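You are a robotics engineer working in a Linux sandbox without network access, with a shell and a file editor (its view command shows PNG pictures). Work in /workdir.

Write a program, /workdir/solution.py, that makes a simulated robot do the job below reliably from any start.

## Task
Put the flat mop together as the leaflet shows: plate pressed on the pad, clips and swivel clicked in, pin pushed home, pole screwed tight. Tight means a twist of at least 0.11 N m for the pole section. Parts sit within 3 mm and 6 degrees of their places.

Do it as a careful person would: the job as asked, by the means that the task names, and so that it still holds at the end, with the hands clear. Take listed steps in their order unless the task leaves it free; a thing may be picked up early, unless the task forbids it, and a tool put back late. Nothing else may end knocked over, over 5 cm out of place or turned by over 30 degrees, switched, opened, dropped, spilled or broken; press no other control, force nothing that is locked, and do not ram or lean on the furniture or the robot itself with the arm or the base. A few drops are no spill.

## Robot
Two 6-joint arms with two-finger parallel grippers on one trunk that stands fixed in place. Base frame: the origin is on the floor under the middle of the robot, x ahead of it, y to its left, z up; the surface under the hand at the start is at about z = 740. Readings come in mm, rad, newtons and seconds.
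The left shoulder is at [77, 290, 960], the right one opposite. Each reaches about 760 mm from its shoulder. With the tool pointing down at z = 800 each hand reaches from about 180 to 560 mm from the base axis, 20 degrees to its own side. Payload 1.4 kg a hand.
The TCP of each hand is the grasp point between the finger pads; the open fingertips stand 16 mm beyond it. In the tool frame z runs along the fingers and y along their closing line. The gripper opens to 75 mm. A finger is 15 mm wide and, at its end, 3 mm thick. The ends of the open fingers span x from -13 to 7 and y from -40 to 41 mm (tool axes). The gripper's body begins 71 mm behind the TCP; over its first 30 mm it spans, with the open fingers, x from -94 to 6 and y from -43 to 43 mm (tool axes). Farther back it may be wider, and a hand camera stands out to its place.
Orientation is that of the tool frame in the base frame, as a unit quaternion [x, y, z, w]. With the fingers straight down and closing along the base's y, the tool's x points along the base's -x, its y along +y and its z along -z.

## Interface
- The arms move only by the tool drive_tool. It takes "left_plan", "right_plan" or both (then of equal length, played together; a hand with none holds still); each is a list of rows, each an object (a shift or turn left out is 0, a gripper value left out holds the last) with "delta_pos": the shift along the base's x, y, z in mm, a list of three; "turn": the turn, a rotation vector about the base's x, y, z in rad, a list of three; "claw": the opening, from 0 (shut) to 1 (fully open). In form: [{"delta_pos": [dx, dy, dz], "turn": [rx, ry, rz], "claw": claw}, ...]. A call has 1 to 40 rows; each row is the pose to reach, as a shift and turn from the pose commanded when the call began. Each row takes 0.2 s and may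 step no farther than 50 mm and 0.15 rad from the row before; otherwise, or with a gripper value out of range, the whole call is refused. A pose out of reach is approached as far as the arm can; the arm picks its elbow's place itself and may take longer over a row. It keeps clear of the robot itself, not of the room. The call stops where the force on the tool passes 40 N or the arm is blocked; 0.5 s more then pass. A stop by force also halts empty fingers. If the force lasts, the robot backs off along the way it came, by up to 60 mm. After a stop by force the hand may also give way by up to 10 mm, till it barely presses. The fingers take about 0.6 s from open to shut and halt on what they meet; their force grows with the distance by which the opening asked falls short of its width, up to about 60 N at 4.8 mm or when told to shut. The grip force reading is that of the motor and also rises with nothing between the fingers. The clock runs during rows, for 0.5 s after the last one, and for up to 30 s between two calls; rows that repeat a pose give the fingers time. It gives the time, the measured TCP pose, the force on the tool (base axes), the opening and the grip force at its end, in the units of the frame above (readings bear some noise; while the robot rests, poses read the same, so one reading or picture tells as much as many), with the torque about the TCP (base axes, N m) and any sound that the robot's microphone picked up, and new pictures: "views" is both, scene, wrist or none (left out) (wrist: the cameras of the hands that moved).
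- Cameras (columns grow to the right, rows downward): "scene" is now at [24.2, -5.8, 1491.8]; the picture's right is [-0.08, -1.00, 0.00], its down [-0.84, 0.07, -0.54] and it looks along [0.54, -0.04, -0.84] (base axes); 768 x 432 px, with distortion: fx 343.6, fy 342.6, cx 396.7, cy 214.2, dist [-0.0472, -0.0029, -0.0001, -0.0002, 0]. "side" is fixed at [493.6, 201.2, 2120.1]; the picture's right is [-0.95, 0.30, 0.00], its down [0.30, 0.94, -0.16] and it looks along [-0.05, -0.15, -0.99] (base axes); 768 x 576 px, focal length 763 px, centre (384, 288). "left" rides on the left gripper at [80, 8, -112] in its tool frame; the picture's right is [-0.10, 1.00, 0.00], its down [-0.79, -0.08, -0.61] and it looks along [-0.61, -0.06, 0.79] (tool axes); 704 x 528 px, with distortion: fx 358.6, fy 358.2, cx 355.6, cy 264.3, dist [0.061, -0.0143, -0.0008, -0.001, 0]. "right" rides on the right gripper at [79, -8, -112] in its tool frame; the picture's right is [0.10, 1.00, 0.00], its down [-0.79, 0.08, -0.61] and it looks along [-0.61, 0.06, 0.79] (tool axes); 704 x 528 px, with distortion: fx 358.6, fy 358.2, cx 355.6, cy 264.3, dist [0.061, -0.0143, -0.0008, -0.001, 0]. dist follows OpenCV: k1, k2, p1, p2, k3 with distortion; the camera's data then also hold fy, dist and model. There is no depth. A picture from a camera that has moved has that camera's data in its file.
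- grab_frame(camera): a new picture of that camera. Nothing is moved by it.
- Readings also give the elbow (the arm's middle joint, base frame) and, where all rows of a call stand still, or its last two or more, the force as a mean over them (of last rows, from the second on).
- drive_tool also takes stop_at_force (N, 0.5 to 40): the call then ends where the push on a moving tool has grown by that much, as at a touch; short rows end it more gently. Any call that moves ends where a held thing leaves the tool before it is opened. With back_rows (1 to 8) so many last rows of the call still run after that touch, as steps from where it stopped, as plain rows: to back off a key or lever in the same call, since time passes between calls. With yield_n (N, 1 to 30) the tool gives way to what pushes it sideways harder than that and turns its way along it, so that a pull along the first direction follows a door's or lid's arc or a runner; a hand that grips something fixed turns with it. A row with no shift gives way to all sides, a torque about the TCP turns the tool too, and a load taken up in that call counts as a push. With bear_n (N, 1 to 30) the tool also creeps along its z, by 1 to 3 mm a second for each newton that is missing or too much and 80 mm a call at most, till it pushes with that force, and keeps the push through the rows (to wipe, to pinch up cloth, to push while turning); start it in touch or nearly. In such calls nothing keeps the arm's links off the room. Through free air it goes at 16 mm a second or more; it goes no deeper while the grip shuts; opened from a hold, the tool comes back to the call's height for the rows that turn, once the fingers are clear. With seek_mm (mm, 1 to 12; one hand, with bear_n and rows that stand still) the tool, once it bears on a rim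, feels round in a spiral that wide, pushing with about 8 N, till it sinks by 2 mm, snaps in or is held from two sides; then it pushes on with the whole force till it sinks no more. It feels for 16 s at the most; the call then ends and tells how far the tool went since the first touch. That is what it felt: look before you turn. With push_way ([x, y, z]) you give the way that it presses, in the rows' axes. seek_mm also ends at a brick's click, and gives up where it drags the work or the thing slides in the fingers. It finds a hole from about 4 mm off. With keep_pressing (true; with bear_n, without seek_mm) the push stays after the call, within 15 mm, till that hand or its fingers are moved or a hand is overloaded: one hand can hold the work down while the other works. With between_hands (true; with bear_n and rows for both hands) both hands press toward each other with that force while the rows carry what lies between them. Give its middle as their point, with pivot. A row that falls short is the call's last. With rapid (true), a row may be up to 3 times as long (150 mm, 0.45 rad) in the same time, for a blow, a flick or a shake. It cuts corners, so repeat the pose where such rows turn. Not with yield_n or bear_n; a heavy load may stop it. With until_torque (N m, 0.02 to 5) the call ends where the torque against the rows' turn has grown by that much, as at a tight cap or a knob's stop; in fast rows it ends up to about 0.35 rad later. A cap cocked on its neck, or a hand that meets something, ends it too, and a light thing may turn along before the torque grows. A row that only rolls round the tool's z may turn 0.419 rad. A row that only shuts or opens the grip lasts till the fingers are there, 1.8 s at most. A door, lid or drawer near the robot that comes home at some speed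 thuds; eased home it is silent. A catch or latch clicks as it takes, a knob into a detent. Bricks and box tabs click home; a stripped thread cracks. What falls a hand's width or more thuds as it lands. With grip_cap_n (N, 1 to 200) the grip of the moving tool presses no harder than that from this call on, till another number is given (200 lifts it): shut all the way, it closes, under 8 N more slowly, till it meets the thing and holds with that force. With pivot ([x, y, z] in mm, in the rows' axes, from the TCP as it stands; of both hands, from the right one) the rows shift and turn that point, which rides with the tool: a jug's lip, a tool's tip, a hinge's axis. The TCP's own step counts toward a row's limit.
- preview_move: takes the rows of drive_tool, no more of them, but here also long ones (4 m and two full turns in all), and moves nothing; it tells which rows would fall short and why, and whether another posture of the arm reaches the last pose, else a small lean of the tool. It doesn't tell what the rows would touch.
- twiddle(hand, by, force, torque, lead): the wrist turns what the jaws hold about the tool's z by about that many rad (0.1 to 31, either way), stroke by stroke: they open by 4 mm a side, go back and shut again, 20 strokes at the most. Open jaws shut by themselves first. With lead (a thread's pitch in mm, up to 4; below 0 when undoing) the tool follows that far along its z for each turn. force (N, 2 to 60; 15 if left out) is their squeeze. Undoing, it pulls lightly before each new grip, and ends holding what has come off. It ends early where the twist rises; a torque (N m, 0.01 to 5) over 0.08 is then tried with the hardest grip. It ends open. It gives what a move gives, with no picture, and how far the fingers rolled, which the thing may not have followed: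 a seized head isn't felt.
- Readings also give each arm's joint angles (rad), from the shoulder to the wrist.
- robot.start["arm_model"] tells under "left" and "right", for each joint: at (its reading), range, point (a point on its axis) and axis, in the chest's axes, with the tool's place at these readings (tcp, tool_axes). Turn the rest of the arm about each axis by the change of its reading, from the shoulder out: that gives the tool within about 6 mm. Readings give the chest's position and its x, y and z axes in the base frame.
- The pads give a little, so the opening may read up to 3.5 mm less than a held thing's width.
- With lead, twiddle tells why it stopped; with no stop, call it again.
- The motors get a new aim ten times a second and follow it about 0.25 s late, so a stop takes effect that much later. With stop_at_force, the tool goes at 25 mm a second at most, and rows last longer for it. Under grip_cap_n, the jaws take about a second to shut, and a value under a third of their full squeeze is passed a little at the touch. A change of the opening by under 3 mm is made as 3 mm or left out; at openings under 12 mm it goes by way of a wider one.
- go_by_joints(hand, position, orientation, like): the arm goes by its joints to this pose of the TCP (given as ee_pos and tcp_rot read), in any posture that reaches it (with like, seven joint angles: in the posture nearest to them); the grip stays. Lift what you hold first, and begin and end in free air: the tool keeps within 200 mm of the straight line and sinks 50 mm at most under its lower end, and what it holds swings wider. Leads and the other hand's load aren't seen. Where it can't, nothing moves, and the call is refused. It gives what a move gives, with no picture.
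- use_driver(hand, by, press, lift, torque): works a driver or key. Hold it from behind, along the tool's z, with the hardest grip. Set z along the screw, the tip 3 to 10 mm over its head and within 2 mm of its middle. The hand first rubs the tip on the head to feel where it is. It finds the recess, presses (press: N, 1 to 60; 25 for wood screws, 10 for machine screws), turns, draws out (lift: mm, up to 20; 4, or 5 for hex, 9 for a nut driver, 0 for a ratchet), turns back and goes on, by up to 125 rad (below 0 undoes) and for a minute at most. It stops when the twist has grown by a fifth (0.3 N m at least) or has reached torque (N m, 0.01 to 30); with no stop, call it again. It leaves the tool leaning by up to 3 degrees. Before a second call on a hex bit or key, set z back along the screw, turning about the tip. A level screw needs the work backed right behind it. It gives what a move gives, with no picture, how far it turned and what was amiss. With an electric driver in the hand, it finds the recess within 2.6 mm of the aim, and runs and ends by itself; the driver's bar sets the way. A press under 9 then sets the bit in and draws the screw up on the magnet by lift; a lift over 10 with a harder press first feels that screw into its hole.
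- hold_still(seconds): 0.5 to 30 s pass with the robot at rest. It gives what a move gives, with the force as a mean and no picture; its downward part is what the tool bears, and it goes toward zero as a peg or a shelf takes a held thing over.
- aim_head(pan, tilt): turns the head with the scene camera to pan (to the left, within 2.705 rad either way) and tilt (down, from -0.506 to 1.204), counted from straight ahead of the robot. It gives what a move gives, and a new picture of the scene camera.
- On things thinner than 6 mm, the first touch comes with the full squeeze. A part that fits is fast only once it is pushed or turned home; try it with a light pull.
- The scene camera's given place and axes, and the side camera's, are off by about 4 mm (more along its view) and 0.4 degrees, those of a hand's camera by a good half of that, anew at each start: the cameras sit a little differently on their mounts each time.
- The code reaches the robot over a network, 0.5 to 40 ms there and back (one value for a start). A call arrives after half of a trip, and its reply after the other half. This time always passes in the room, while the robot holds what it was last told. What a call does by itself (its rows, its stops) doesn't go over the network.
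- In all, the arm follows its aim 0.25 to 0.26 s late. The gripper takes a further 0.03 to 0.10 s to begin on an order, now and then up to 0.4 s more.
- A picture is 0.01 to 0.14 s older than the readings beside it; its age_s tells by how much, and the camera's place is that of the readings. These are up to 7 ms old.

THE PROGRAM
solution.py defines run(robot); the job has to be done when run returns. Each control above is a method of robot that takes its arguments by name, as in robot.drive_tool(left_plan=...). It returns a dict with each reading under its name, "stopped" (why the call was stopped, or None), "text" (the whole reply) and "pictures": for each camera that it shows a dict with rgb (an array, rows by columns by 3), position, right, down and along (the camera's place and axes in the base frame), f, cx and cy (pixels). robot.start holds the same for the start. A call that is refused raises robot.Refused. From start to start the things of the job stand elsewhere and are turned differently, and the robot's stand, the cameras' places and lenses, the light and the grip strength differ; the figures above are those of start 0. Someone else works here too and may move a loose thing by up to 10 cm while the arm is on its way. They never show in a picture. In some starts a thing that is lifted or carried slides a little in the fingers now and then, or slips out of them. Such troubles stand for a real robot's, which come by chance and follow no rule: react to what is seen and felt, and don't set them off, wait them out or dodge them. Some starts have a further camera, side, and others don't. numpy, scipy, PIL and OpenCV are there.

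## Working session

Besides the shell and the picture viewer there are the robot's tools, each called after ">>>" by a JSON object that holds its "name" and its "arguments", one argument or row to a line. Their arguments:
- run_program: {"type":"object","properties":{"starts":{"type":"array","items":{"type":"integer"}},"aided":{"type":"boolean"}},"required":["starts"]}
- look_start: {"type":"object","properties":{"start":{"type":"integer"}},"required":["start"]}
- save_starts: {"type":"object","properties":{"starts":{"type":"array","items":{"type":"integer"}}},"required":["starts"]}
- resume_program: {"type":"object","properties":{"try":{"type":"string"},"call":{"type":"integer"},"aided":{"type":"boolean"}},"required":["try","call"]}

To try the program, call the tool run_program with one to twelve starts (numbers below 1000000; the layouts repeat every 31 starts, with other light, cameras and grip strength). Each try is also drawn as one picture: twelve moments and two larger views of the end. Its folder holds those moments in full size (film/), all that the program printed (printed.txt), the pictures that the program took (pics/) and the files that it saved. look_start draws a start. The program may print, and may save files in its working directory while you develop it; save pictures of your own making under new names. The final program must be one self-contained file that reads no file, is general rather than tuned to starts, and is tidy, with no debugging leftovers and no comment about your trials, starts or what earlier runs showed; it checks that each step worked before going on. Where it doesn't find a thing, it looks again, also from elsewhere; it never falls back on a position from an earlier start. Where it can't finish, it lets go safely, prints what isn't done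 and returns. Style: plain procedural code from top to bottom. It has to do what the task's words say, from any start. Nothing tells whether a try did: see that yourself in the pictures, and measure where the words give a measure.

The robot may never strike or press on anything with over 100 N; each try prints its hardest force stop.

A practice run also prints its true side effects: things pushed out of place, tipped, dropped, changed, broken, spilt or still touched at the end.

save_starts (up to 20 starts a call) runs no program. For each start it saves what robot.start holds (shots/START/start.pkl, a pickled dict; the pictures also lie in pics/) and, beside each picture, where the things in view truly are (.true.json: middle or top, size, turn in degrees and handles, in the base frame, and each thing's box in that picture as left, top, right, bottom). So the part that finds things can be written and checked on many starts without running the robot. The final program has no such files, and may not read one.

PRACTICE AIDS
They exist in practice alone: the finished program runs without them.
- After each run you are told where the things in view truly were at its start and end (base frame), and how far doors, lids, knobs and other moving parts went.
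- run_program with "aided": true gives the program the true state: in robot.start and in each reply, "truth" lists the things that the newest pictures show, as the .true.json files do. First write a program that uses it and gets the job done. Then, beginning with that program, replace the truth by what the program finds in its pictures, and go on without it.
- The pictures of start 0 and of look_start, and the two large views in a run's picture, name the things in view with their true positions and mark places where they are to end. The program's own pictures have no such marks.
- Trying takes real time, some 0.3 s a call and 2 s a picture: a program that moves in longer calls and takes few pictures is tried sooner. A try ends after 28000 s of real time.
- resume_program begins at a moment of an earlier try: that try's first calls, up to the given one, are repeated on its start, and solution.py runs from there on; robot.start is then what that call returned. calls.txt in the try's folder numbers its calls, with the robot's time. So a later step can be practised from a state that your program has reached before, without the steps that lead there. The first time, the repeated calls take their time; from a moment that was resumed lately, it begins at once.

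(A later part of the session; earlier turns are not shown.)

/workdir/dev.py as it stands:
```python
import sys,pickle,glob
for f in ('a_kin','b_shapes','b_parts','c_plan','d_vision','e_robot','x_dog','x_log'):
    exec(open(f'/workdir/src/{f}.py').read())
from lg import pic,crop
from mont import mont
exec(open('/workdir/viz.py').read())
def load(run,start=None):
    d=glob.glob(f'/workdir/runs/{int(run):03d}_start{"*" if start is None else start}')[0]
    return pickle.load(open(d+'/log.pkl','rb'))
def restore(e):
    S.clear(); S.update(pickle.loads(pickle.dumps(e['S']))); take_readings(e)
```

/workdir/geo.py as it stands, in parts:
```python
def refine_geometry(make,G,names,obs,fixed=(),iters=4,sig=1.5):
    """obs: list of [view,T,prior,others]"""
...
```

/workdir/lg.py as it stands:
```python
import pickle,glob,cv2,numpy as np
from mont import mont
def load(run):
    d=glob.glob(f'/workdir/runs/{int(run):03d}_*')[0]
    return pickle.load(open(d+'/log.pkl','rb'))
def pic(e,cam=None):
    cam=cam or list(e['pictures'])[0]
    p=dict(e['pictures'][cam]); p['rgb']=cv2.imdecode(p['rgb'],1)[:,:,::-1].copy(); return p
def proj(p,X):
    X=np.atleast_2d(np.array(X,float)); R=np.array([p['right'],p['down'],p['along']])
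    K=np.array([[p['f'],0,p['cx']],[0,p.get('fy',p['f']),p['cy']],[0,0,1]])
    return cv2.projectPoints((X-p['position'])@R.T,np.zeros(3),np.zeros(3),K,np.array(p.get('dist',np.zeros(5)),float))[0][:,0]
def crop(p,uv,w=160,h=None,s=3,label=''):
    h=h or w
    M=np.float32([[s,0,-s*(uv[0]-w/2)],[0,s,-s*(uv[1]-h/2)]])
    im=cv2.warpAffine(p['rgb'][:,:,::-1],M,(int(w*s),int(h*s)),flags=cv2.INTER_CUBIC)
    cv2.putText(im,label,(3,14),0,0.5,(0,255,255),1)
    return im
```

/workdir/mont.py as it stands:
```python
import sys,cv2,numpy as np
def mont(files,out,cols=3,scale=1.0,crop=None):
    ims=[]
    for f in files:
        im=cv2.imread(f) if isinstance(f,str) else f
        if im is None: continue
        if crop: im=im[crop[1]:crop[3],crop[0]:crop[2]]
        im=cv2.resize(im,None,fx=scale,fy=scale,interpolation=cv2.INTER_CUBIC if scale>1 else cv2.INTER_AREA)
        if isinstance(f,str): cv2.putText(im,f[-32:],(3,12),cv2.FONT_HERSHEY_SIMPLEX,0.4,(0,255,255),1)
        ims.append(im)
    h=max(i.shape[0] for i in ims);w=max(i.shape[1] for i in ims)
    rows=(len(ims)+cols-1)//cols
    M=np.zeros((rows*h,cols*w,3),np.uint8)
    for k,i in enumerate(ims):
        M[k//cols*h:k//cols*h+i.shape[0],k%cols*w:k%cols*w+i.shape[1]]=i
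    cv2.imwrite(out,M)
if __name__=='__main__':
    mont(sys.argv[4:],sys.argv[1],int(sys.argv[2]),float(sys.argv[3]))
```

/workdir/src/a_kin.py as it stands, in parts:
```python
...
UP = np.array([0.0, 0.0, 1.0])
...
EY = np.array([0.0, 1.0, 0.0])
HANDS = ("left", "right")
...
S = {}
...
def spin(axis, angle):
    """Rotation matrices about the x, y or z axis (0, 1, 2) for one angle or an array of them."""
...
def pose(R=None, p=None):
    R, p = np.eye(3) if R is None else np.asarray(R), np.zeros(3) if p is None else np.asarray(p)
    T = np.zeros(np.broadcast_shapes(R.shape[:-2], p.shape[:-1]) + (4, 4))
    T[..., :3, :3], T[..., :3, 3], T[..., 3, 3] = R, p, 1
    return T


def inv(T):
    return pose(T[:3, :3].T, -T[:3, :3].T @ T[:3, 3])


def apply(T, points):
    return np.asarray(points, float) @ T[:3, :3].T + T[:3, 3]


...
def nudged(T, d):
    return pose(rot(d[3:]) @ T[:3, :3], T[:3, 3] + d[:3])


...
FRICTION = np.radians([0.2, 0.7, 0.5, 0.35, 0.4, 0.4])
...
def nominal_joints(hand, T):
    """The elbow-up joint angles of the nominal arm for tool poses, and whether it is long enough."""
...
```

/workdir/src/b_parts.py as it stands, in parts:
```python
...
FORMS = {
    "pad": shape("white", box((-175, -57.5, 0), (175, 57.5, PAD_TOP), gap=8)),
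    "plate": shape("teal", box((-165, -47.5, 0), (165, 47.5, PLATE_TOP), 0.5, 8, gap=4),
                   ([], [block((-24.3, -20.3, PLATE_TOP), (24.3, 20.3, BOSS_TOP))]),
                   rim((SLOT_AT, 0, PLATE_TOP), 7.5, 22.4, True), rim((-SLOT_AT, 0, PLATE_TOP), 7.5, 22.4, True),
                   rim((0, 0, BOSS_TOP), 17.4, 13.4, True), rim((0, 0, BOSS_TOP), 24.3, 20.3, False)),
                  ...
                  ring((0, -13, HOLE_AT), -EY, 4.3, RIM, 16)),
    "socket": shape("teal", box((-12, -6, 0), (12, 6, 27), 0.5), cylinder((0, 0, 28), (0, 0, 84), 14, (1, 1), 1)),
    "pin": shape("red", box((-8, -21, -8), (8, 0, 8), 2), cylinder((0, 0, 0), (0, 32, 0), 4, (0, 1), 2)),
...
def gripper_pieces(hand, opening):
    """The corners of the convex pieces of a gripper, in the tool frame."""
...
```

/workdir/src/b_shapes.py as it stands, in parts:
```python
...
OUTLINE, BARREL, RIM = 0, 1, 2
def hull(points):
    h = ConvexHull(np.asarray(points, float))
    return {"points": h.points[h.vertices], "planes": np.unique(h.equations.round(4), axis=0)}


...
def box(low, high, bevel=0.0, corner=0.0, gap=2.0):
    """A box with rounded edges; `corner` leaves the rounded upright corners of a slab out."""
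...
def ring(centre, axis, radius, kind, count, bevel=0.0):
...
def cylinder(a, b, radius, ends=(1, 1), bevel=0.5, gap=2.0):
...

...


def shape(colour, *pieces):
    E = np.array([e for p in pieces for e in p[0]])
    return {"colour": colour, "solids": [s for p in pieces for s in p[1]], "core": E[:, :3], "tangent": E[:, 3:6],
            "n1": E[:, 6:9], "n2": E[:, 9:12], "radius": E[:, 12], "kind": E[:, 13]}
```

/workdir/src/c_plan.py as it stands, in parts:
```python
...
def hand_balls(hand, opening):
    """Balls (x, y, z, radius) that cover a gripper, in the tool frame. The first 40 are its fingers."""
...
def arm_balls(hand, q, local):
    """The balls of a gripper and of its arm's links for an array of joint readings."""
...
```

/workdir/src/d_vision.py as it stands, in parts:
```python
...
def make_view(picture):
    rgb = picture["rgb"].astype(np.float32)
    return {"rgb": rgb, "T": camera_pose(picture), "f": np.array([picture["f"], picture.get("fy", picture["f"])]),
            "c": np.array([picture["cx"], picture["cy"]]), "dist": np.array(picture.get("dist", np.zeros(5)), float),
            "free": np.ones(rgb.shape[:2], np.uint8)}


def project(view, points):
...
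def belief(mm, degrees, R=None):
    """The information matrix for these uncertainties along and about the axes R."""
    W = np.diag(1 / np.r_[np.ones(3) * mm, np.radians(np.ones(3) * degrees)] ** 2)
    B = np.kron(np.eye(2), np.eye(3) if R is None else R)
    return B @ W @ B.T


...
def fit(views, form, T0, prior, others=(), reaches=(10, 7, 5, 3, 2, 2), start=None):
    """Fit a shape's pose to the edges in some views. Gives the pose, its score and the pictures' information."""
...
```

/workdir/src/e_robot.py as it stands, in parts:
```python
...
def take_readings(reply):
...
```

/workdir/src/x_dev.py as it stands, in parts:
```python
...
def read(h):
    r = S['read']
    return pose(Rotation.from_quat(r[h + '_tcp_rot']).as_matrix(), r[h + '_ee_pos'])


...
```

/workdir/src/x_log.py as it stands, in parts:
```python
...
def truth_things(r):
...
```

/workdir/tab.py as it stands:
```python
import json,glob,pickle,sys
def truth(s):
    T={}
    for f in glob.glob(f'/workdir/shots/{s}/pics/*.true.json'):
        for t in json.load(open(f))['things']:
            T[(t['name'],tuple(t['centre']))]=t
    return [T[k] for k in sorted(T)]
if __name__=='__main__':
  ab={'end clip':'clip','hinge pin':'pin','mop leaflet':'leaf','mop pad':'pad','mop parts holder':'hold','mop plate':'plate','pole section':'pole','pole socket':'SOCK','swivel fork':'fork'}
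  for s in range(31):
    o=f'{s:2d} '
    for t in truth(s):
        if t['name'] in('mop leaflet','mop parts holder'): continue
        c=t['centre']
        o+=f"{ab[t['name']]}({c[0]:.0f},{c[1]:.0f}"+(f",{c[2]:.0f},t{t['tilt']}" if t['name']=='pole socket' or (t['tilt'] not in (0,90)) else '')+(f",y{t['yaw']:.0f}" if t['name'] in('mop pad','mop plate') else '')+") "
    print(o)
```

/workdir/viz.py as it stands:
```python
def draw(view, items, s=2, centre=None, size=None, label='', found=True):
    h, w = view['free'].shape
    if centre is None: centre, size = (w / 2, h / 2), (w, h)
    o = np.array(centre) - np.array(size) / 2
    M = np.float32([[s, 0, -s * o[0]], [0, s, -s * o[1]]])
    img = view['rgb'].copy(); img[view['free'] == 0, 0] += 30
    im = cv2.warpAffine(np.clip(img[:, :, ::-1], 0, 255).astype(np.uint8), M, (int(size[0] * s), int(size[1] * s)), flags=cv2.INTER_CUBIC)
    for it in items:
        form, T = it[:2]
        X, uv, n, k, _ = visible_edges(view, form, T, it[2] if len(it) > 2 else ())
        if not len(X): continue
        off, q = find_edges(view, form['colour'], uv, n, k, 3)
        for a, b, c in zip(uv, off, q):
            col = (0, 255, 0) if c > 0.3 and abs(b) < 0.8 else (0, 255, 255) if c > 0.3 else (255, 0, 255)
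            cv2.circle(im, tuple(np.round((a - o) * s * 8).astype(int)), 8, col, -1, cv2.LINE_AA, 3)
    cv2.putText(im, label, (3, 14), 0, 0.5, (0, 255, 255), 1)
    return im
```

View /workdir/v/a.png

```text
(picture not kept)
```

```bash
cd /workdir; python3 - <<'EOF'
s=open('src/b_shapes.py').read()
s=s.replace('''def shape(colour''','''def cone(low, high, r0, r1):
    radii, heights = np.linspace(r0, r1, 6)[2:], np.linspace(low, high, 6)[2:]
    edges = [np.r_[0, 0, z, s * UP, UP, UP, r, BARREL] for r, z in zip(radii, heights) for s in (1, -1)]
    turns = np.arange(16) * math.pi / 8
    return [], [hull([(r * math.cos(a), r * math.sin(a), z) for r, z in ((r0, low), (r1, high)) for a in turns])]


def shape(colour''')
open('src/b_shapes.py','w').write(s)
EOF
cat > t2.py <<'EOF'
exec(open('dev.py').read()); exec(open('geo.py').read())
def mask(view,hand,T,opening):
    for p in gripper_pieces(hand,opening):
        uv=project(view,apply(T,p)); cv2.fillConvexPoly(view['free'],cv2.convexHull(uv.round().astype(np.int32)),0)
    view['free']=cv2.erode(view['free'],np.ones((7,7),np.uint8))
def sock(g):
    hx,hy,zt,zc,r,top,hz,hr,bore,b=g
    return shape('teal',box((-hx,-hy,0),(hx,hy,zt),b),cone(zt,zc,7,r),cylinder((0,0,zc),(0,0,top),r,(0,1),0.8),ring((0,0,top),UP,bore,RIM,24),ring((0,hy,hz),EY,hr,RIM,16),ring((0,-hy,hz),-EY,hr,RIM,16))
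g=[14,6,28,40,14.3,84,14,4.3,9.5,1]
obs=[]
for s in (0,5,7,12):
    L=load(8,s); res=pickle.load(open(f'cal_{s}.pkl','rb')); k=0
    for e in L:
        if e['call']=='grab_frame':
            r=res[k]; k+=1; h=r['h']; restore(e); p=pic(e,h); v=make_view(p); v['T']=r['P0']@inv(r['C']); mask(v,h,v['T']@inv(r['mount']),75)
            T=S['at']['socket']
            if s==12:
                R=spin(2,math.radians(-97))@spin(0,math.radians(66)); T=pose(R,np.array([346,-9,763])-R@(0,0,42))
            X=apply(T,(0,0,42)); d=np.linalg.norm(X-v['T'][:3,3])
            if d>400: continue
            o=fit([v],sock(g),T,belief(3,3 if s==12 else (0.5,0.5,3)),reaches=(7,7,5,3,2,2))
            if o['count']>25 and o['score']>(0.55 if s!=12 else .4): obs.append([v,o['T'],belief(2,3 if s==12 else (0.5,0.5,3)),()])
print(len(obs))
g=refine_geometry(sock,g,'hx hy zt zc r top hz hr bore b'.split(),obs,fixed=('top','ob','rb'),iters=6)
mont([draw(o[0],[(sock(g),o[1])],2.3,project(o[0],[apply(o[1],(0,0,42))])[0],(130,130)) for o in obs[::2][:12]],'v/a.png',6)
EOF
python3 t2.py; grep -h -A8 '"pole s' shots/0/pics/000_side.true.json | tr -d ' \n' | cut -c1-600
```

```text
26
hx=13.00±0.10 hy=5.91±0.09 zt=27.99±0.24 zc=40.04±1.49 r=14.44±0.05 top=84.00±0.00 hz=13.75±0.17 hr=4.17±0.06 bore=9.12±0.08 b=0.41±0.33 ob=0.00±0.00 rb=0.00±0.00 score 0.685 0.47
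{"time_s":0.0,"things":[{"name":"moppad","centre":[515.0,-30.0,744.0],"size":[350.0,115.0,9.0],"yaw":-90.0,"tilt":0,"foot_top_z":[740.0,749.0],"box":[278,193,395,392]},{"name":"mopplate","centre":[352.0,-10.0,752.0],"size":[330.0,95.0,24.0],"yaw":-82.0,"tilt":0,"foot_top_z":[740.0,764.0],"box":[363,186,461,365]},{"name":"polesocket","centre":[485.0,-92.0,791.0],"size":[29.0,29.0,84.0],"yaw":-106.0,"tilt":0,"foot_top_z":[749.0,833.0],"box":[330,235,348,260]},{"name":"hingepin","centre":[327.0,-330.0,748.0],"size":[16.0,53.0,16.0],"yaw":114.0,"tilt":0,"foot_top_z":[740.0,756.0],"box":[371,101,39
```

View /workdir/v/a.png

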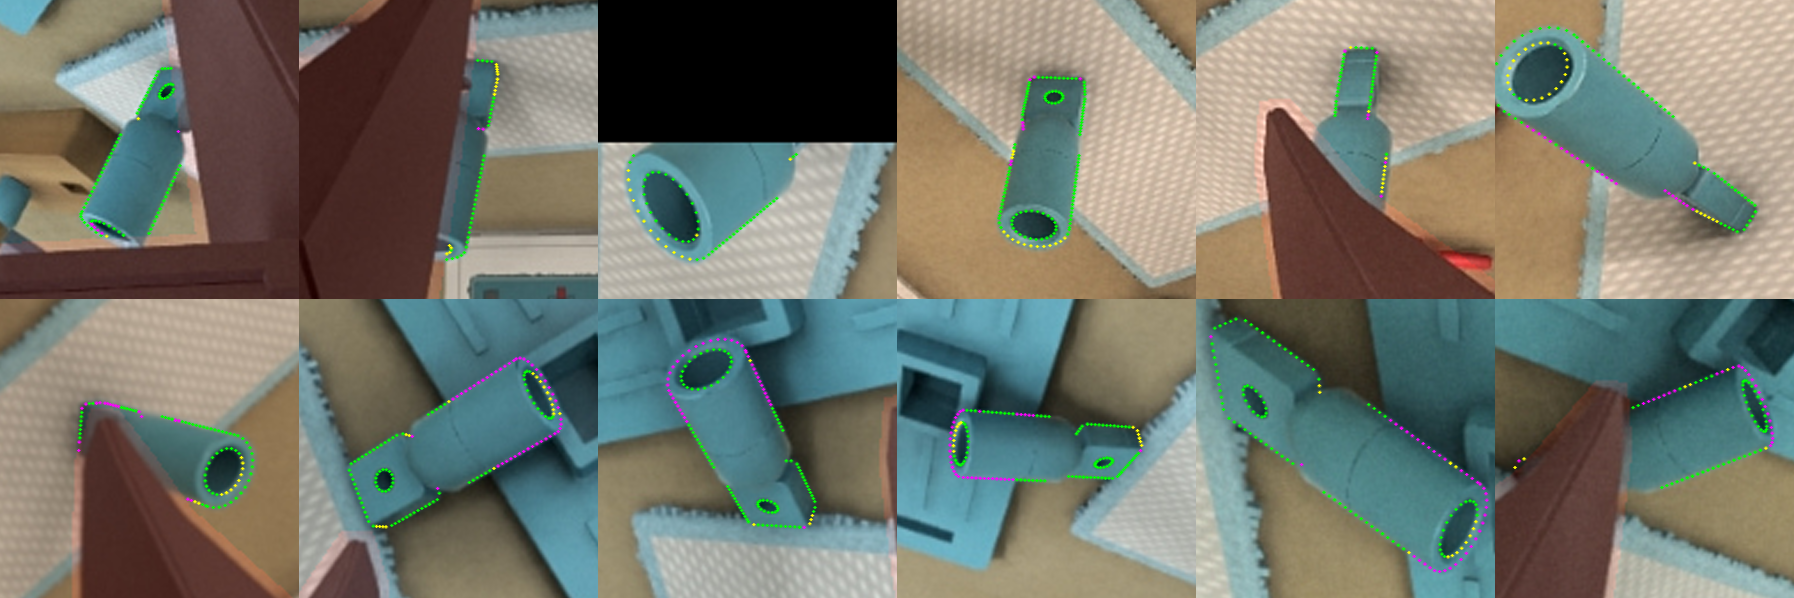

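```bash
cd /workdir; python3 - <<'EOF'
s=open('src/b_shapes.py').read()
a=s.index('def cone'); b=s.index('def shape')
s=s[:a]+'''def cone(low, high, r0, r1):
    turns = np.arange(16) * math.pi / 8
    return [], [hull([(r * math.cos(a), r * math.sin(a), z) for r, z in ((r0, low), (r1, high)) for a in turns])]


'''+s[b:]
open('src/b_shapes.py','w').write(s)
s=open('src/b_parts.py').read()
a=s.index('    "socket"'); b=s.index('    "pin"')
s=s[:a]+'''    "socket": shape("teal", box((-13, -6, 0), (13, 6, 28), 0.5), cone(28, 40, 7, 14.5), ring((0, 0, 84), UP, 9.2, RIM, 24),
                    cylinder((0, 0, 40), (0, 0, 84), 14.5, (0, 1), 0.8), ring((0, 6, 14), EY, 4.2, RIM, 16),
                    ring((0, -6, 14), -EY, 4.2, RIM, 16)),
'''+s[b:]
open('src/b_parts.py','w').write(s)
EOF
cat > t3.py <<'EOF'
exec(open('dev.py').read())
from tab import truth
ims=[]
for s in range(31):
    st=pickle.load(open(f'shots/{s}/start.pkl','rb')); v=make_view(st['pictures']['scene']); at=truth_things({'truth':truth(s)})
    ims.append(cv2.resize(st['pictures']['scene']['rgb'][:,:,::-1],None,fx=.36,fy=.36,interpolation=cv2.INTER_AREA))
mont(ims,'v/a.png',6)
EOF
python3 t3.py
```

```text
(no output)
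```

View /workdir/v/a.png

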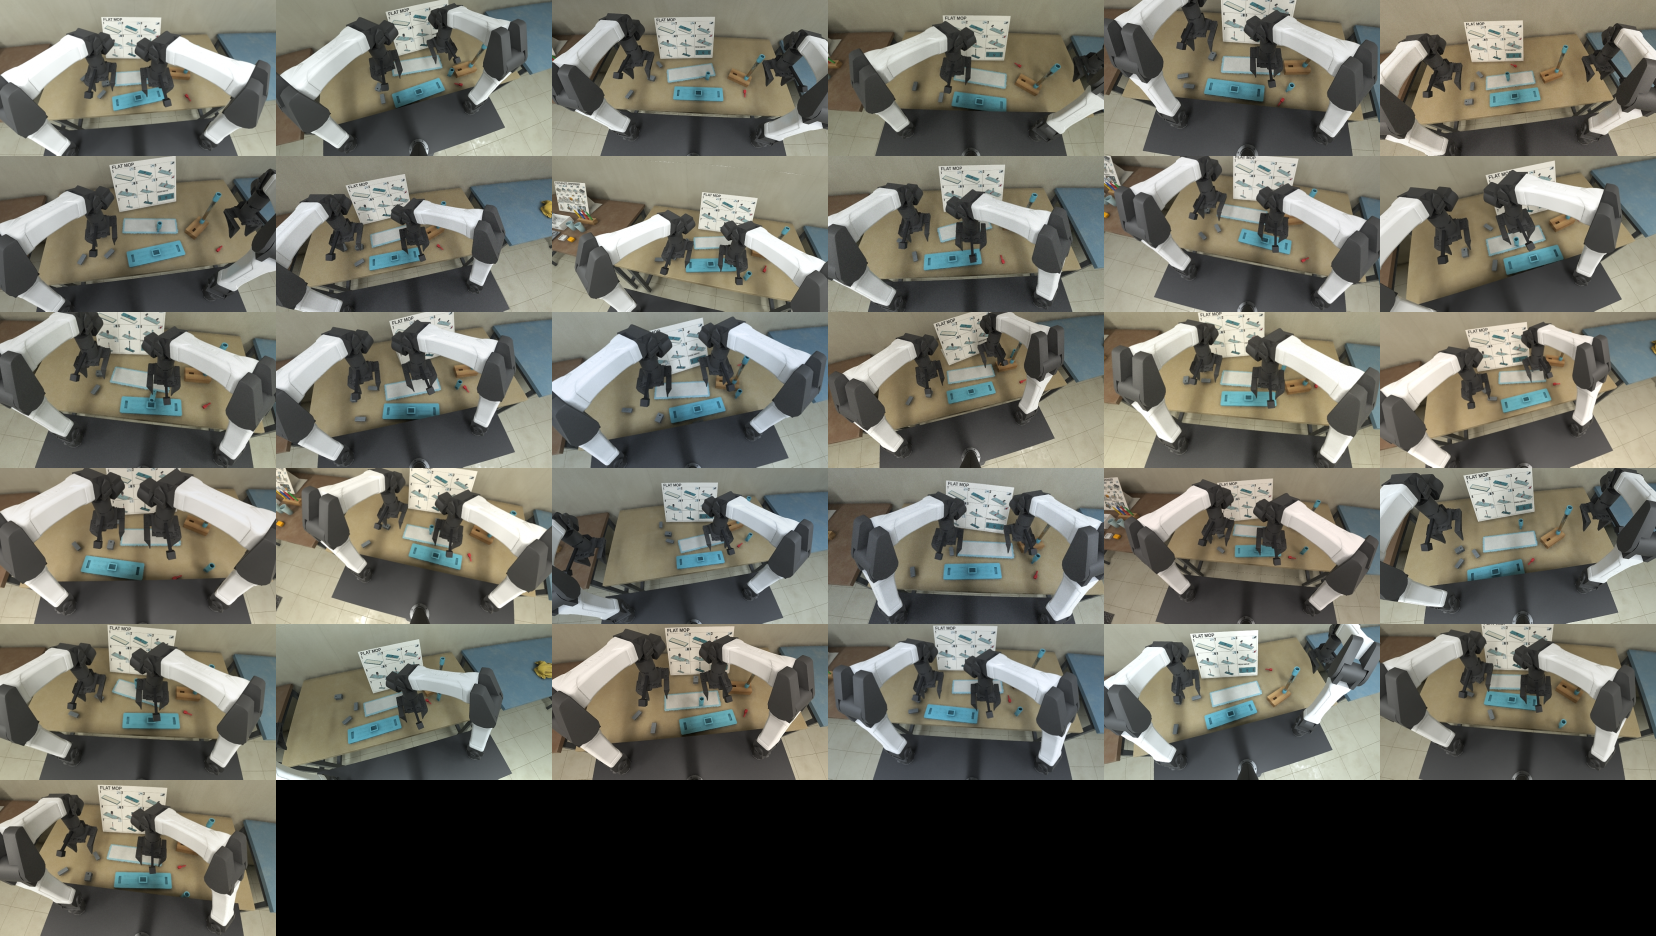

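```bash
cd /workdir; cat > t3.py <<'EOF'
exec(open('dev.py').read())
from tab import truth
rows={}
for s in range(31):
    st=pickle.load(open(f'shots/{s}/start.pkl','rb')); v=make_view(st['pictures']['scene']); at=truth_things({'truth':truth(s)})
    S.update(x=np.zeros(52),read={},q={},opening={},force={},torque={},sounds=[]); take_readings(st)
    for h in HANDS:
        c,r=arm_balls(h,S['q'][h][None],hand_balls(h,75)); uv=project(v,c[0]); d=np.linalg.norm(c[0]-v['T'][:3,3],axis=1)
        for a,b,dd in zip(uv,r,d): cv2.circle(v['free'],tuple(a.round().astype(int).tolist()),int((b+12)*v['f'][0]/dd*1.15),0,-1)
    rgb=v['rgb']; L=np.log(rgb+4); U=L[...,0]-L[...,1]; V=L[...,2]-L[...,1]
    G=np.array([(x,y,740) for x in range(280,650,10) for y in range(-450,450,10)],float); uv=project(v,G).round().astype(int); ok=(uv>0).all(1)&(uv<(768,432)).all(1); uv=uv[ok]; uv=uv[v['free'][uv[:,1],uv[:,0]]>0]
    ref=np.median(L[uv[:,1],uv[:,0]],0); 
    d=L[uv[:,1],uv[:,0]]-ref; near=np.abs(d[:,0]-d[:,2])<0.15; d=d[near]
    rows.setdefault('table',[]).append([ref[0]-ref[1],ref[2]-ref[1],ref[1]]); rows.setdefault('tablesd',[]).append([(d[:,0]-d[:,1]).std(),(d[:,2]-d[:,1]).std(),d[:,1].std()])
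    for n,p in (('pad',(-60,0,9)),('pad',(60,0,9)),('plate',(80,12,11)),('clip1',(0,0,20)),('clip2',(0,0,20)),('fork',(0,0,12)),('socket',(0,0,55)),('pin',(0,-10,0)),('holder',(-10,20,36)),('pole',(0,0,140)),('pole',(0,0,245))):
        if n not in at: continue
        a=project(v,[apply(at[n],p)])[0].round().astype(int)
        if not(5<a[0]<760 and 5<a[1]<425) or not v['free'][a[1],a[0]]: continue
        P=(L[a[1]-3:a[1]+4,a[0]-3:a[0]+4]-ref).reshape(-1,3); k=np.argsort(-np.abs(P[:,0]-P[:,2]))[:12]; m=np.median(P[k],0)
        rows.setdefault(n.rstrip('12')+(str(p[2]) if n=='pole' else ''),[]).append([m[0]-m[1],m[2]-m[1],m[1]])
for k,r in rows.items():
    r=np.array(r); print(k.ljust(8),len(r),'R/G',np.percentile(r[:,0],(5,50,95)),'B/G',np.percentile(r[:,1],(5,50,95)),'G',np.percentile(r[:,2],(5,50,95)))
EOF
python3 t3.py
```

```text
table    31 R/G [-0.03  0.05  0.1 ] B/G [-0.3  -0.25 -0.18] G [4.77 4.88 5.02]
tablesd  31 R/G [0.01 0.02 0.03] B/G [0.02 0.02 0.04] G [0.1  0.12 0.15]
pad      37 R/G [-0.21 -0.06 -0.01] B/G [0.18 0.21 0.24] G [0.11 0.32 0.41]
pin      23 R/G [0.93 1.05 1.14] B/G [0.1  0.26 0.31] G [-1.24 -0.98 -0.8 ]
plate    21 R/G [-0.61 -0.57 -0.53] B/G [0.32 0.33 0.35] G [0.02 0.19 0.3 ]
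clip     42 R/G [-0.16 -0.12 -0.08] B/G [0.24 0.26 0.28] G [-0.41 -0.22 -0.05]
socket   15 R/G [-1.18 -0.59 -0.39] B/G [0.25 0.33 0.39] G [-1.23 -0.31  0.07]
pole140  10 R/G [-0.11 -0.04  0.08] B/G [-0.07  0.09  0.2 ] G [-0.51 -0.39  0.17]
fork     11 R/G [-0.15 -0.12 -0.09] B/G [0.24 0.25 0.27] G [-0.38 -0.14 -0.06]
holder   7 R/G [0.16 0.18 0.21] B/G [-0.19 -0.16 -0.14] G [-0.34 -0.21 -0.07]
pole245  18 R/G [-0.68 -0.57 -0.07] B/G [0.25 0.32 0.35] G [-0.12  0.07  0.66]
```

```bash
cd /workdir; cat > t4.py <<'EOF'
exec(open('dev.py').read())
L=load(8,12); e=[e for e in L if e['call']=='aim_head'][2]; v=make_view(pic(e)); at=truth_things(e); print([t for t in e['truth'] if 'leaf' in t['name']])
im=cv2.resize(pic(e)['rgb'][:,:,::-1],None,fx=2,fy=2,interpolation=cv2.INTER_CUBIC)
for n in ('leaflet','holder','pole'):
  for p in project(v,apply(at[n],FORMS[n]['solids'][0]['points'])): cv2.circle(im,tuple((p*2+.5).astype(int).tolist()),2,(0,0,255),-1)
cv2.imwrite('v/a.png',im)
EOF
python3 t4.py
```

```text
[]Traceback (most recent call last):
  File "/workdir/t4.py", line 5, in <module>
    for p in project(v,apply(at[n],FORMS[n]['solids'][0]['points'])): cv2.circle(im,tuple((p*2+.5).astype(int).tolist()),2,(0,0,255),-1)
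                             ~~^^^
KeyError: 'leaflet'
```

View /workdir/v/a.png

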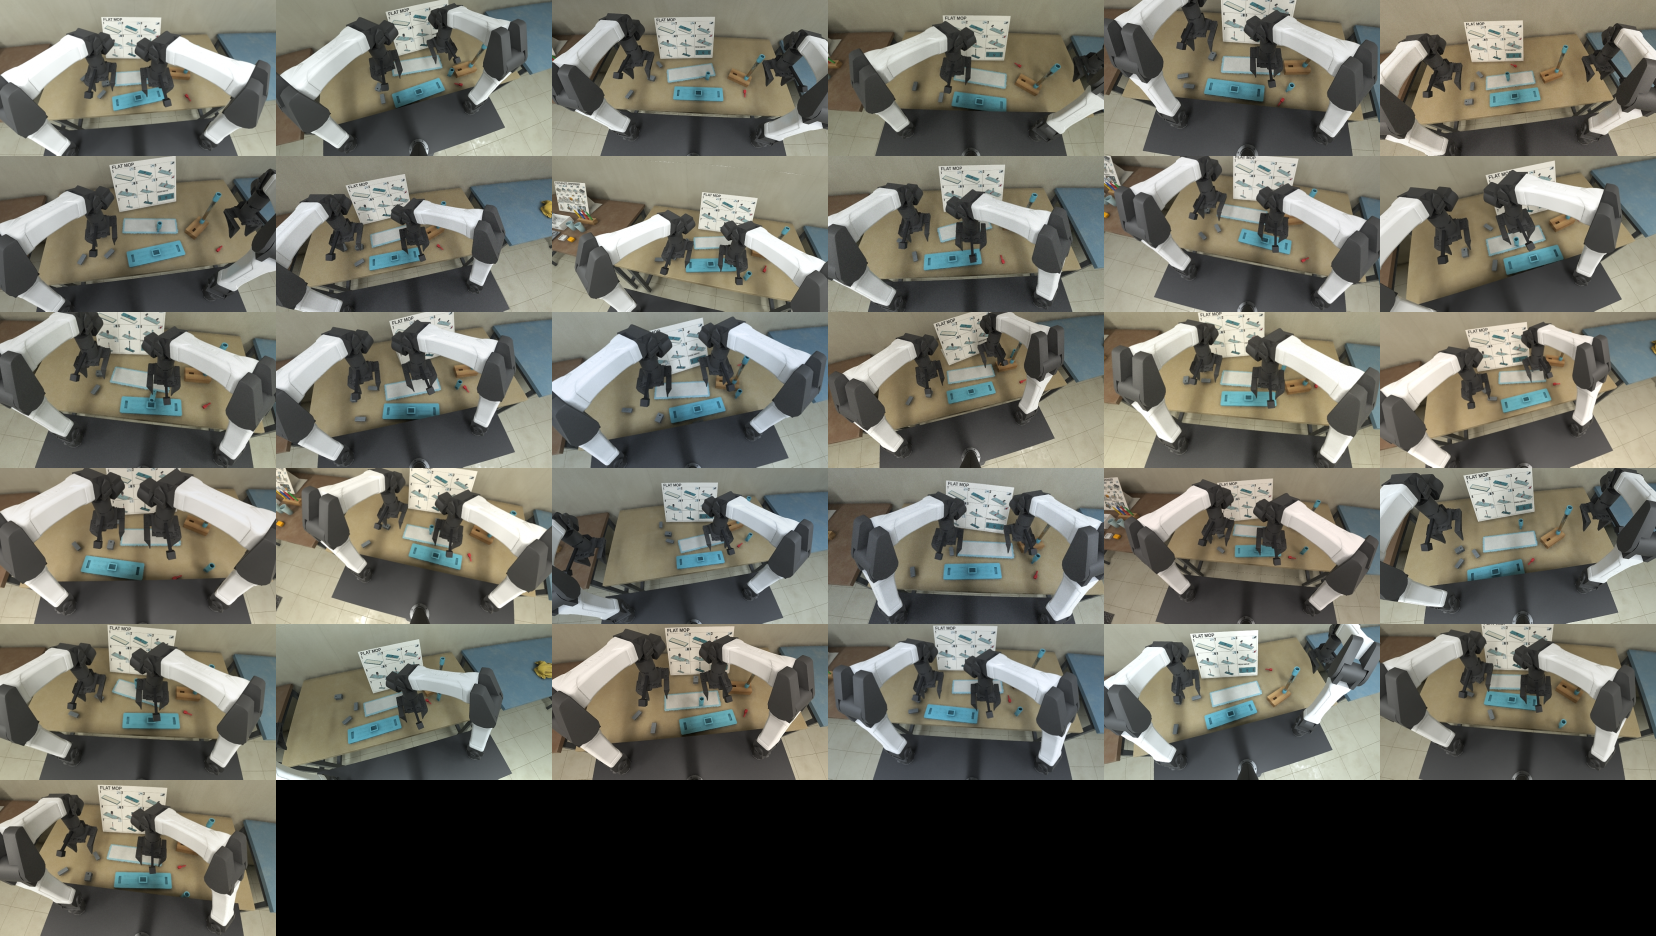

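```bash
cd /workdir; sed -i "s/at=truth_things(e);/at=truth_things(e); at['leaflet']=pose(spin(2,math.radians(-86)),(733,176,740));/; s/fx=2,fy=2/fx=1.6,fy=1.6/; s/p\*2+.5/p*1.6+.3/" t4.py; python3 t4.py
```

```text
[]Traceback (most recent call last):
  File "/workdir/t4.py", line 5, in <module>
    for p in project(v,apply(at[n],FORMS[n]['solids'][0]['points'])): cv2.circle(im,tuple((p*1.6+.3).astype(int).tolist()),2,(0,0,255),-1)
                             ~~^^^
KeyError: 'holder'
```

View /workdir/v/a.png

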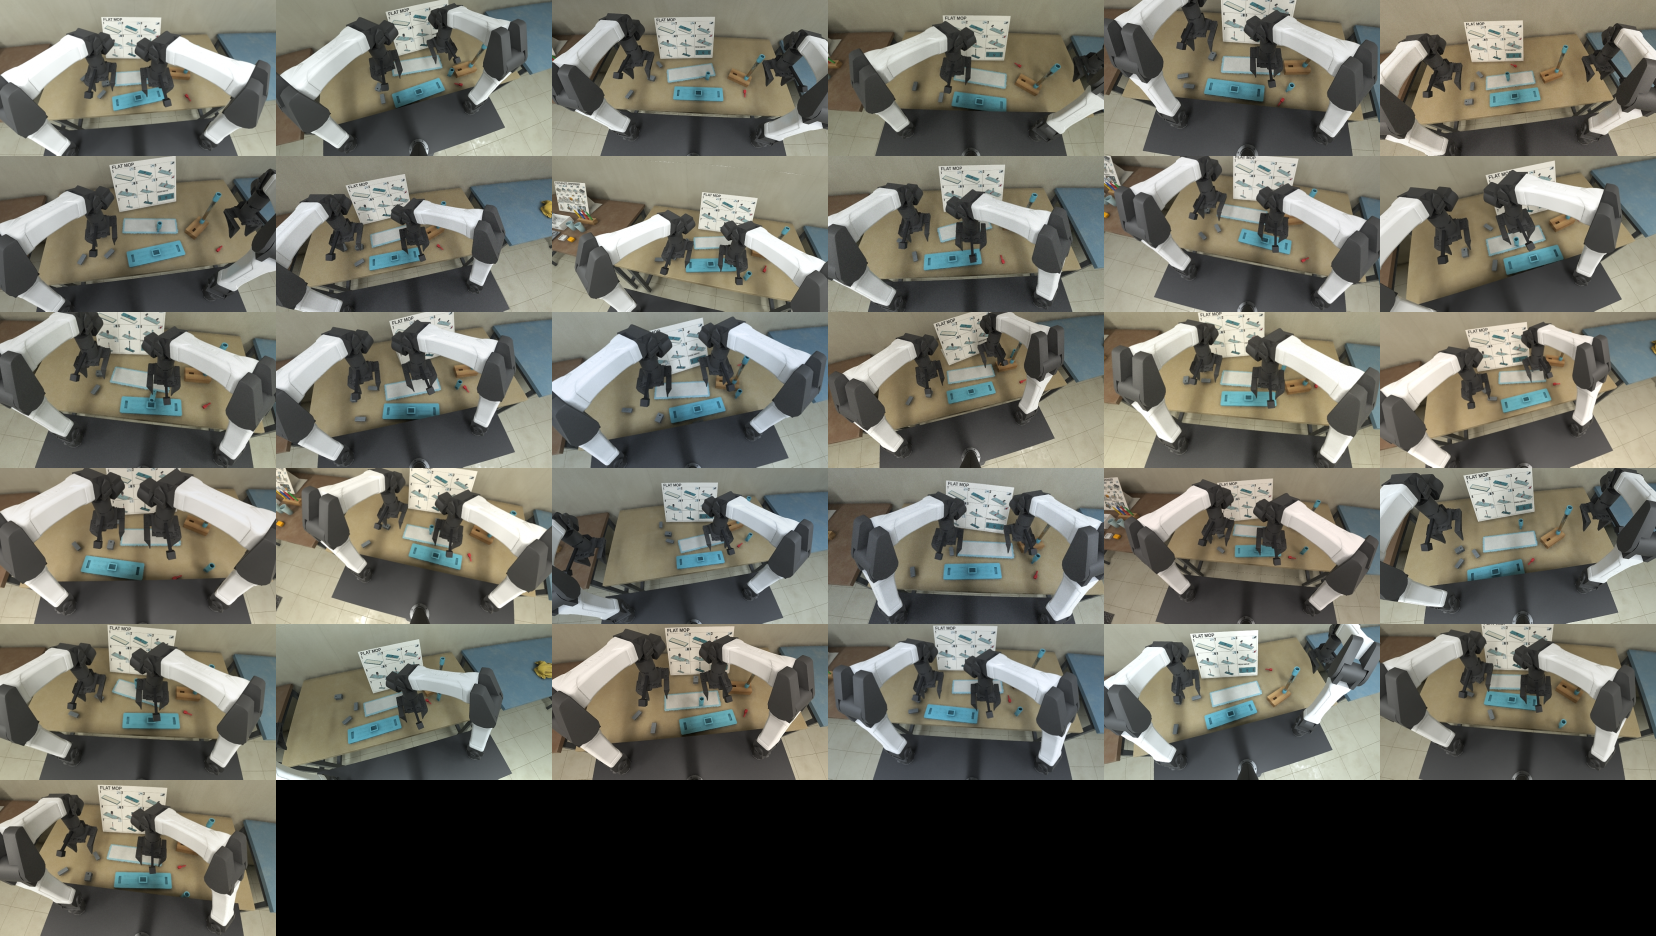

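```bash
cd /workdir; rm v/a.png; sed -i "s/at=truth_things(e);/from tab import truth; at=truth_things({'truth':truth(12)}); print(list(at));/" t4.py; python3 t4.py; ls v/a.png
```

```text
['clip1', 'clip2', 'pin', 'leaflet', 'pad', 'holder', 'plate', 'pole', 'socket', 'fork']
[]
v/a.png
```

View /workdir/v/a.png

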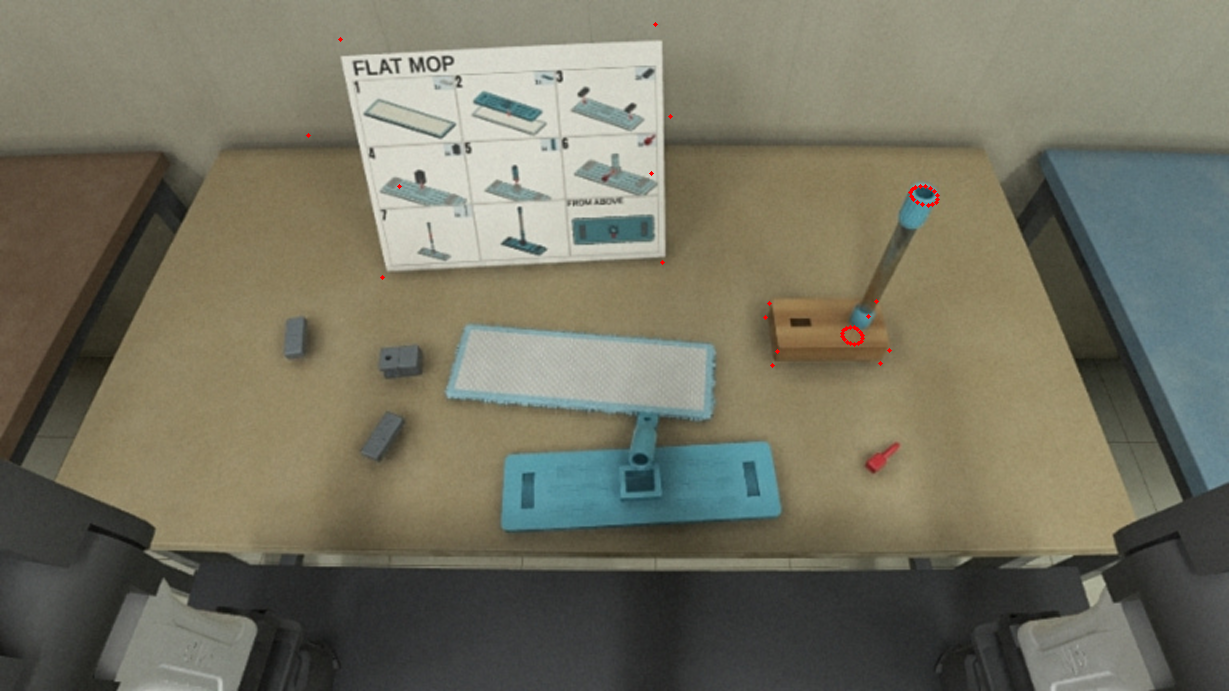

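```bash
cd /workdir; cat > t5.py <<'EOF'
exec(open('dev.py').read())
for s in (0,5,12,7):
  L=load(8,s)
  for h in HANDS:
    X=[];Y=[];Q=[]
    for i,e in enumerate(L[:-1]):
        if e['call']=='drive_tool' and h+'_plan' in e['kw']:
            aim=e['S']['aim'][h]; rows=np.array([nominal_joints(h,nudged(aim,np.r_[r['delta_pos'],r['turn']]))[0] for r in e['kw'][h+'_plan']])
            restore(e); q=S['q'][h]; 
            # play model
            p=e['S']['q'][h].copy()
            for r in rows: p=np.clip(p,r-FRICTION,r+FRICTION)
            X.append((rows[-1]-p)/FRICTION); Y.append(np.degrees(rows[-1]-q)); Q.append(q)
    X,Y,Q=map(np.array,(X,Y,Q)); out=[]
    for j in range(6):
        A=np.column_stack([X[:,j],np.ones(len(X))]); c=np.linalg.lstsq(A,Y[:,j],rcond=None)[0]; out.append(f'{c[0]:.2f}/{c[1]:+.2f}/{(Y[:,j]-A@c).std():.2f}')
    print(s,h[0],' '.join(out))
EOF
python3 t5.py
```

```text
0 l 0.11/+0.01/0.13 0.53/+0.05/0.23 0.45/-0.13/0.22 0.28/-0.02/0.16 0.33/+0.01/0.24 0.37/+0.06/0.17
0 r 0.30/-0.09/0.15 0.54/-0.10/0.31 0.19/+0.06/0.19 0.04/-0.07/0.24 0.33/-0.10/0.19 0.21/+0.01/0.24
5 l 0.17/-0.03/0.11 0.51/+0.06/0.26 0.42/-0.09/0.17 0.23/-0.00/0.21 0.35/-0.11/0.22 0.39/+0.06/0.12
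5 r 0.22/+0.01/0.08 0.45/+0.06/0.19 0.29/-0.03/0.38 0.15/-0.07/0.33 0.32/-0.00/0.12 0.33/+0.04/0.20
12 l 0.22/-0.03/0.11 0.55/+0.00/0.27 0.24/-0.03/0.24 0.21/-0.07/0.24 0.36/-0.12/0.19 0.30/-0.06/0.15
12 r 0.22/-0.01/0.13 0.52/+0.10/0.24 0.31/-0.08/0.31 0.25/-0.01/0.25 0.38/-0.04/0.20 0.29/-0.05/0.19
7 l 0.28/+0.07/0.14 0.41/+0.16/0.20 0.36/-0.16/0.24 0.33/-0.02/0.17 0.31/-0.01/0.27 0.22/-0.00/0.18
7 r 0.20/-0.04/0.20 0.44/+0.16/0.28 0.43/-0.23/0.35 0.21/+0.13/0.26 0.36/-0.14/0.17 0.22/-0.07/0.32
```

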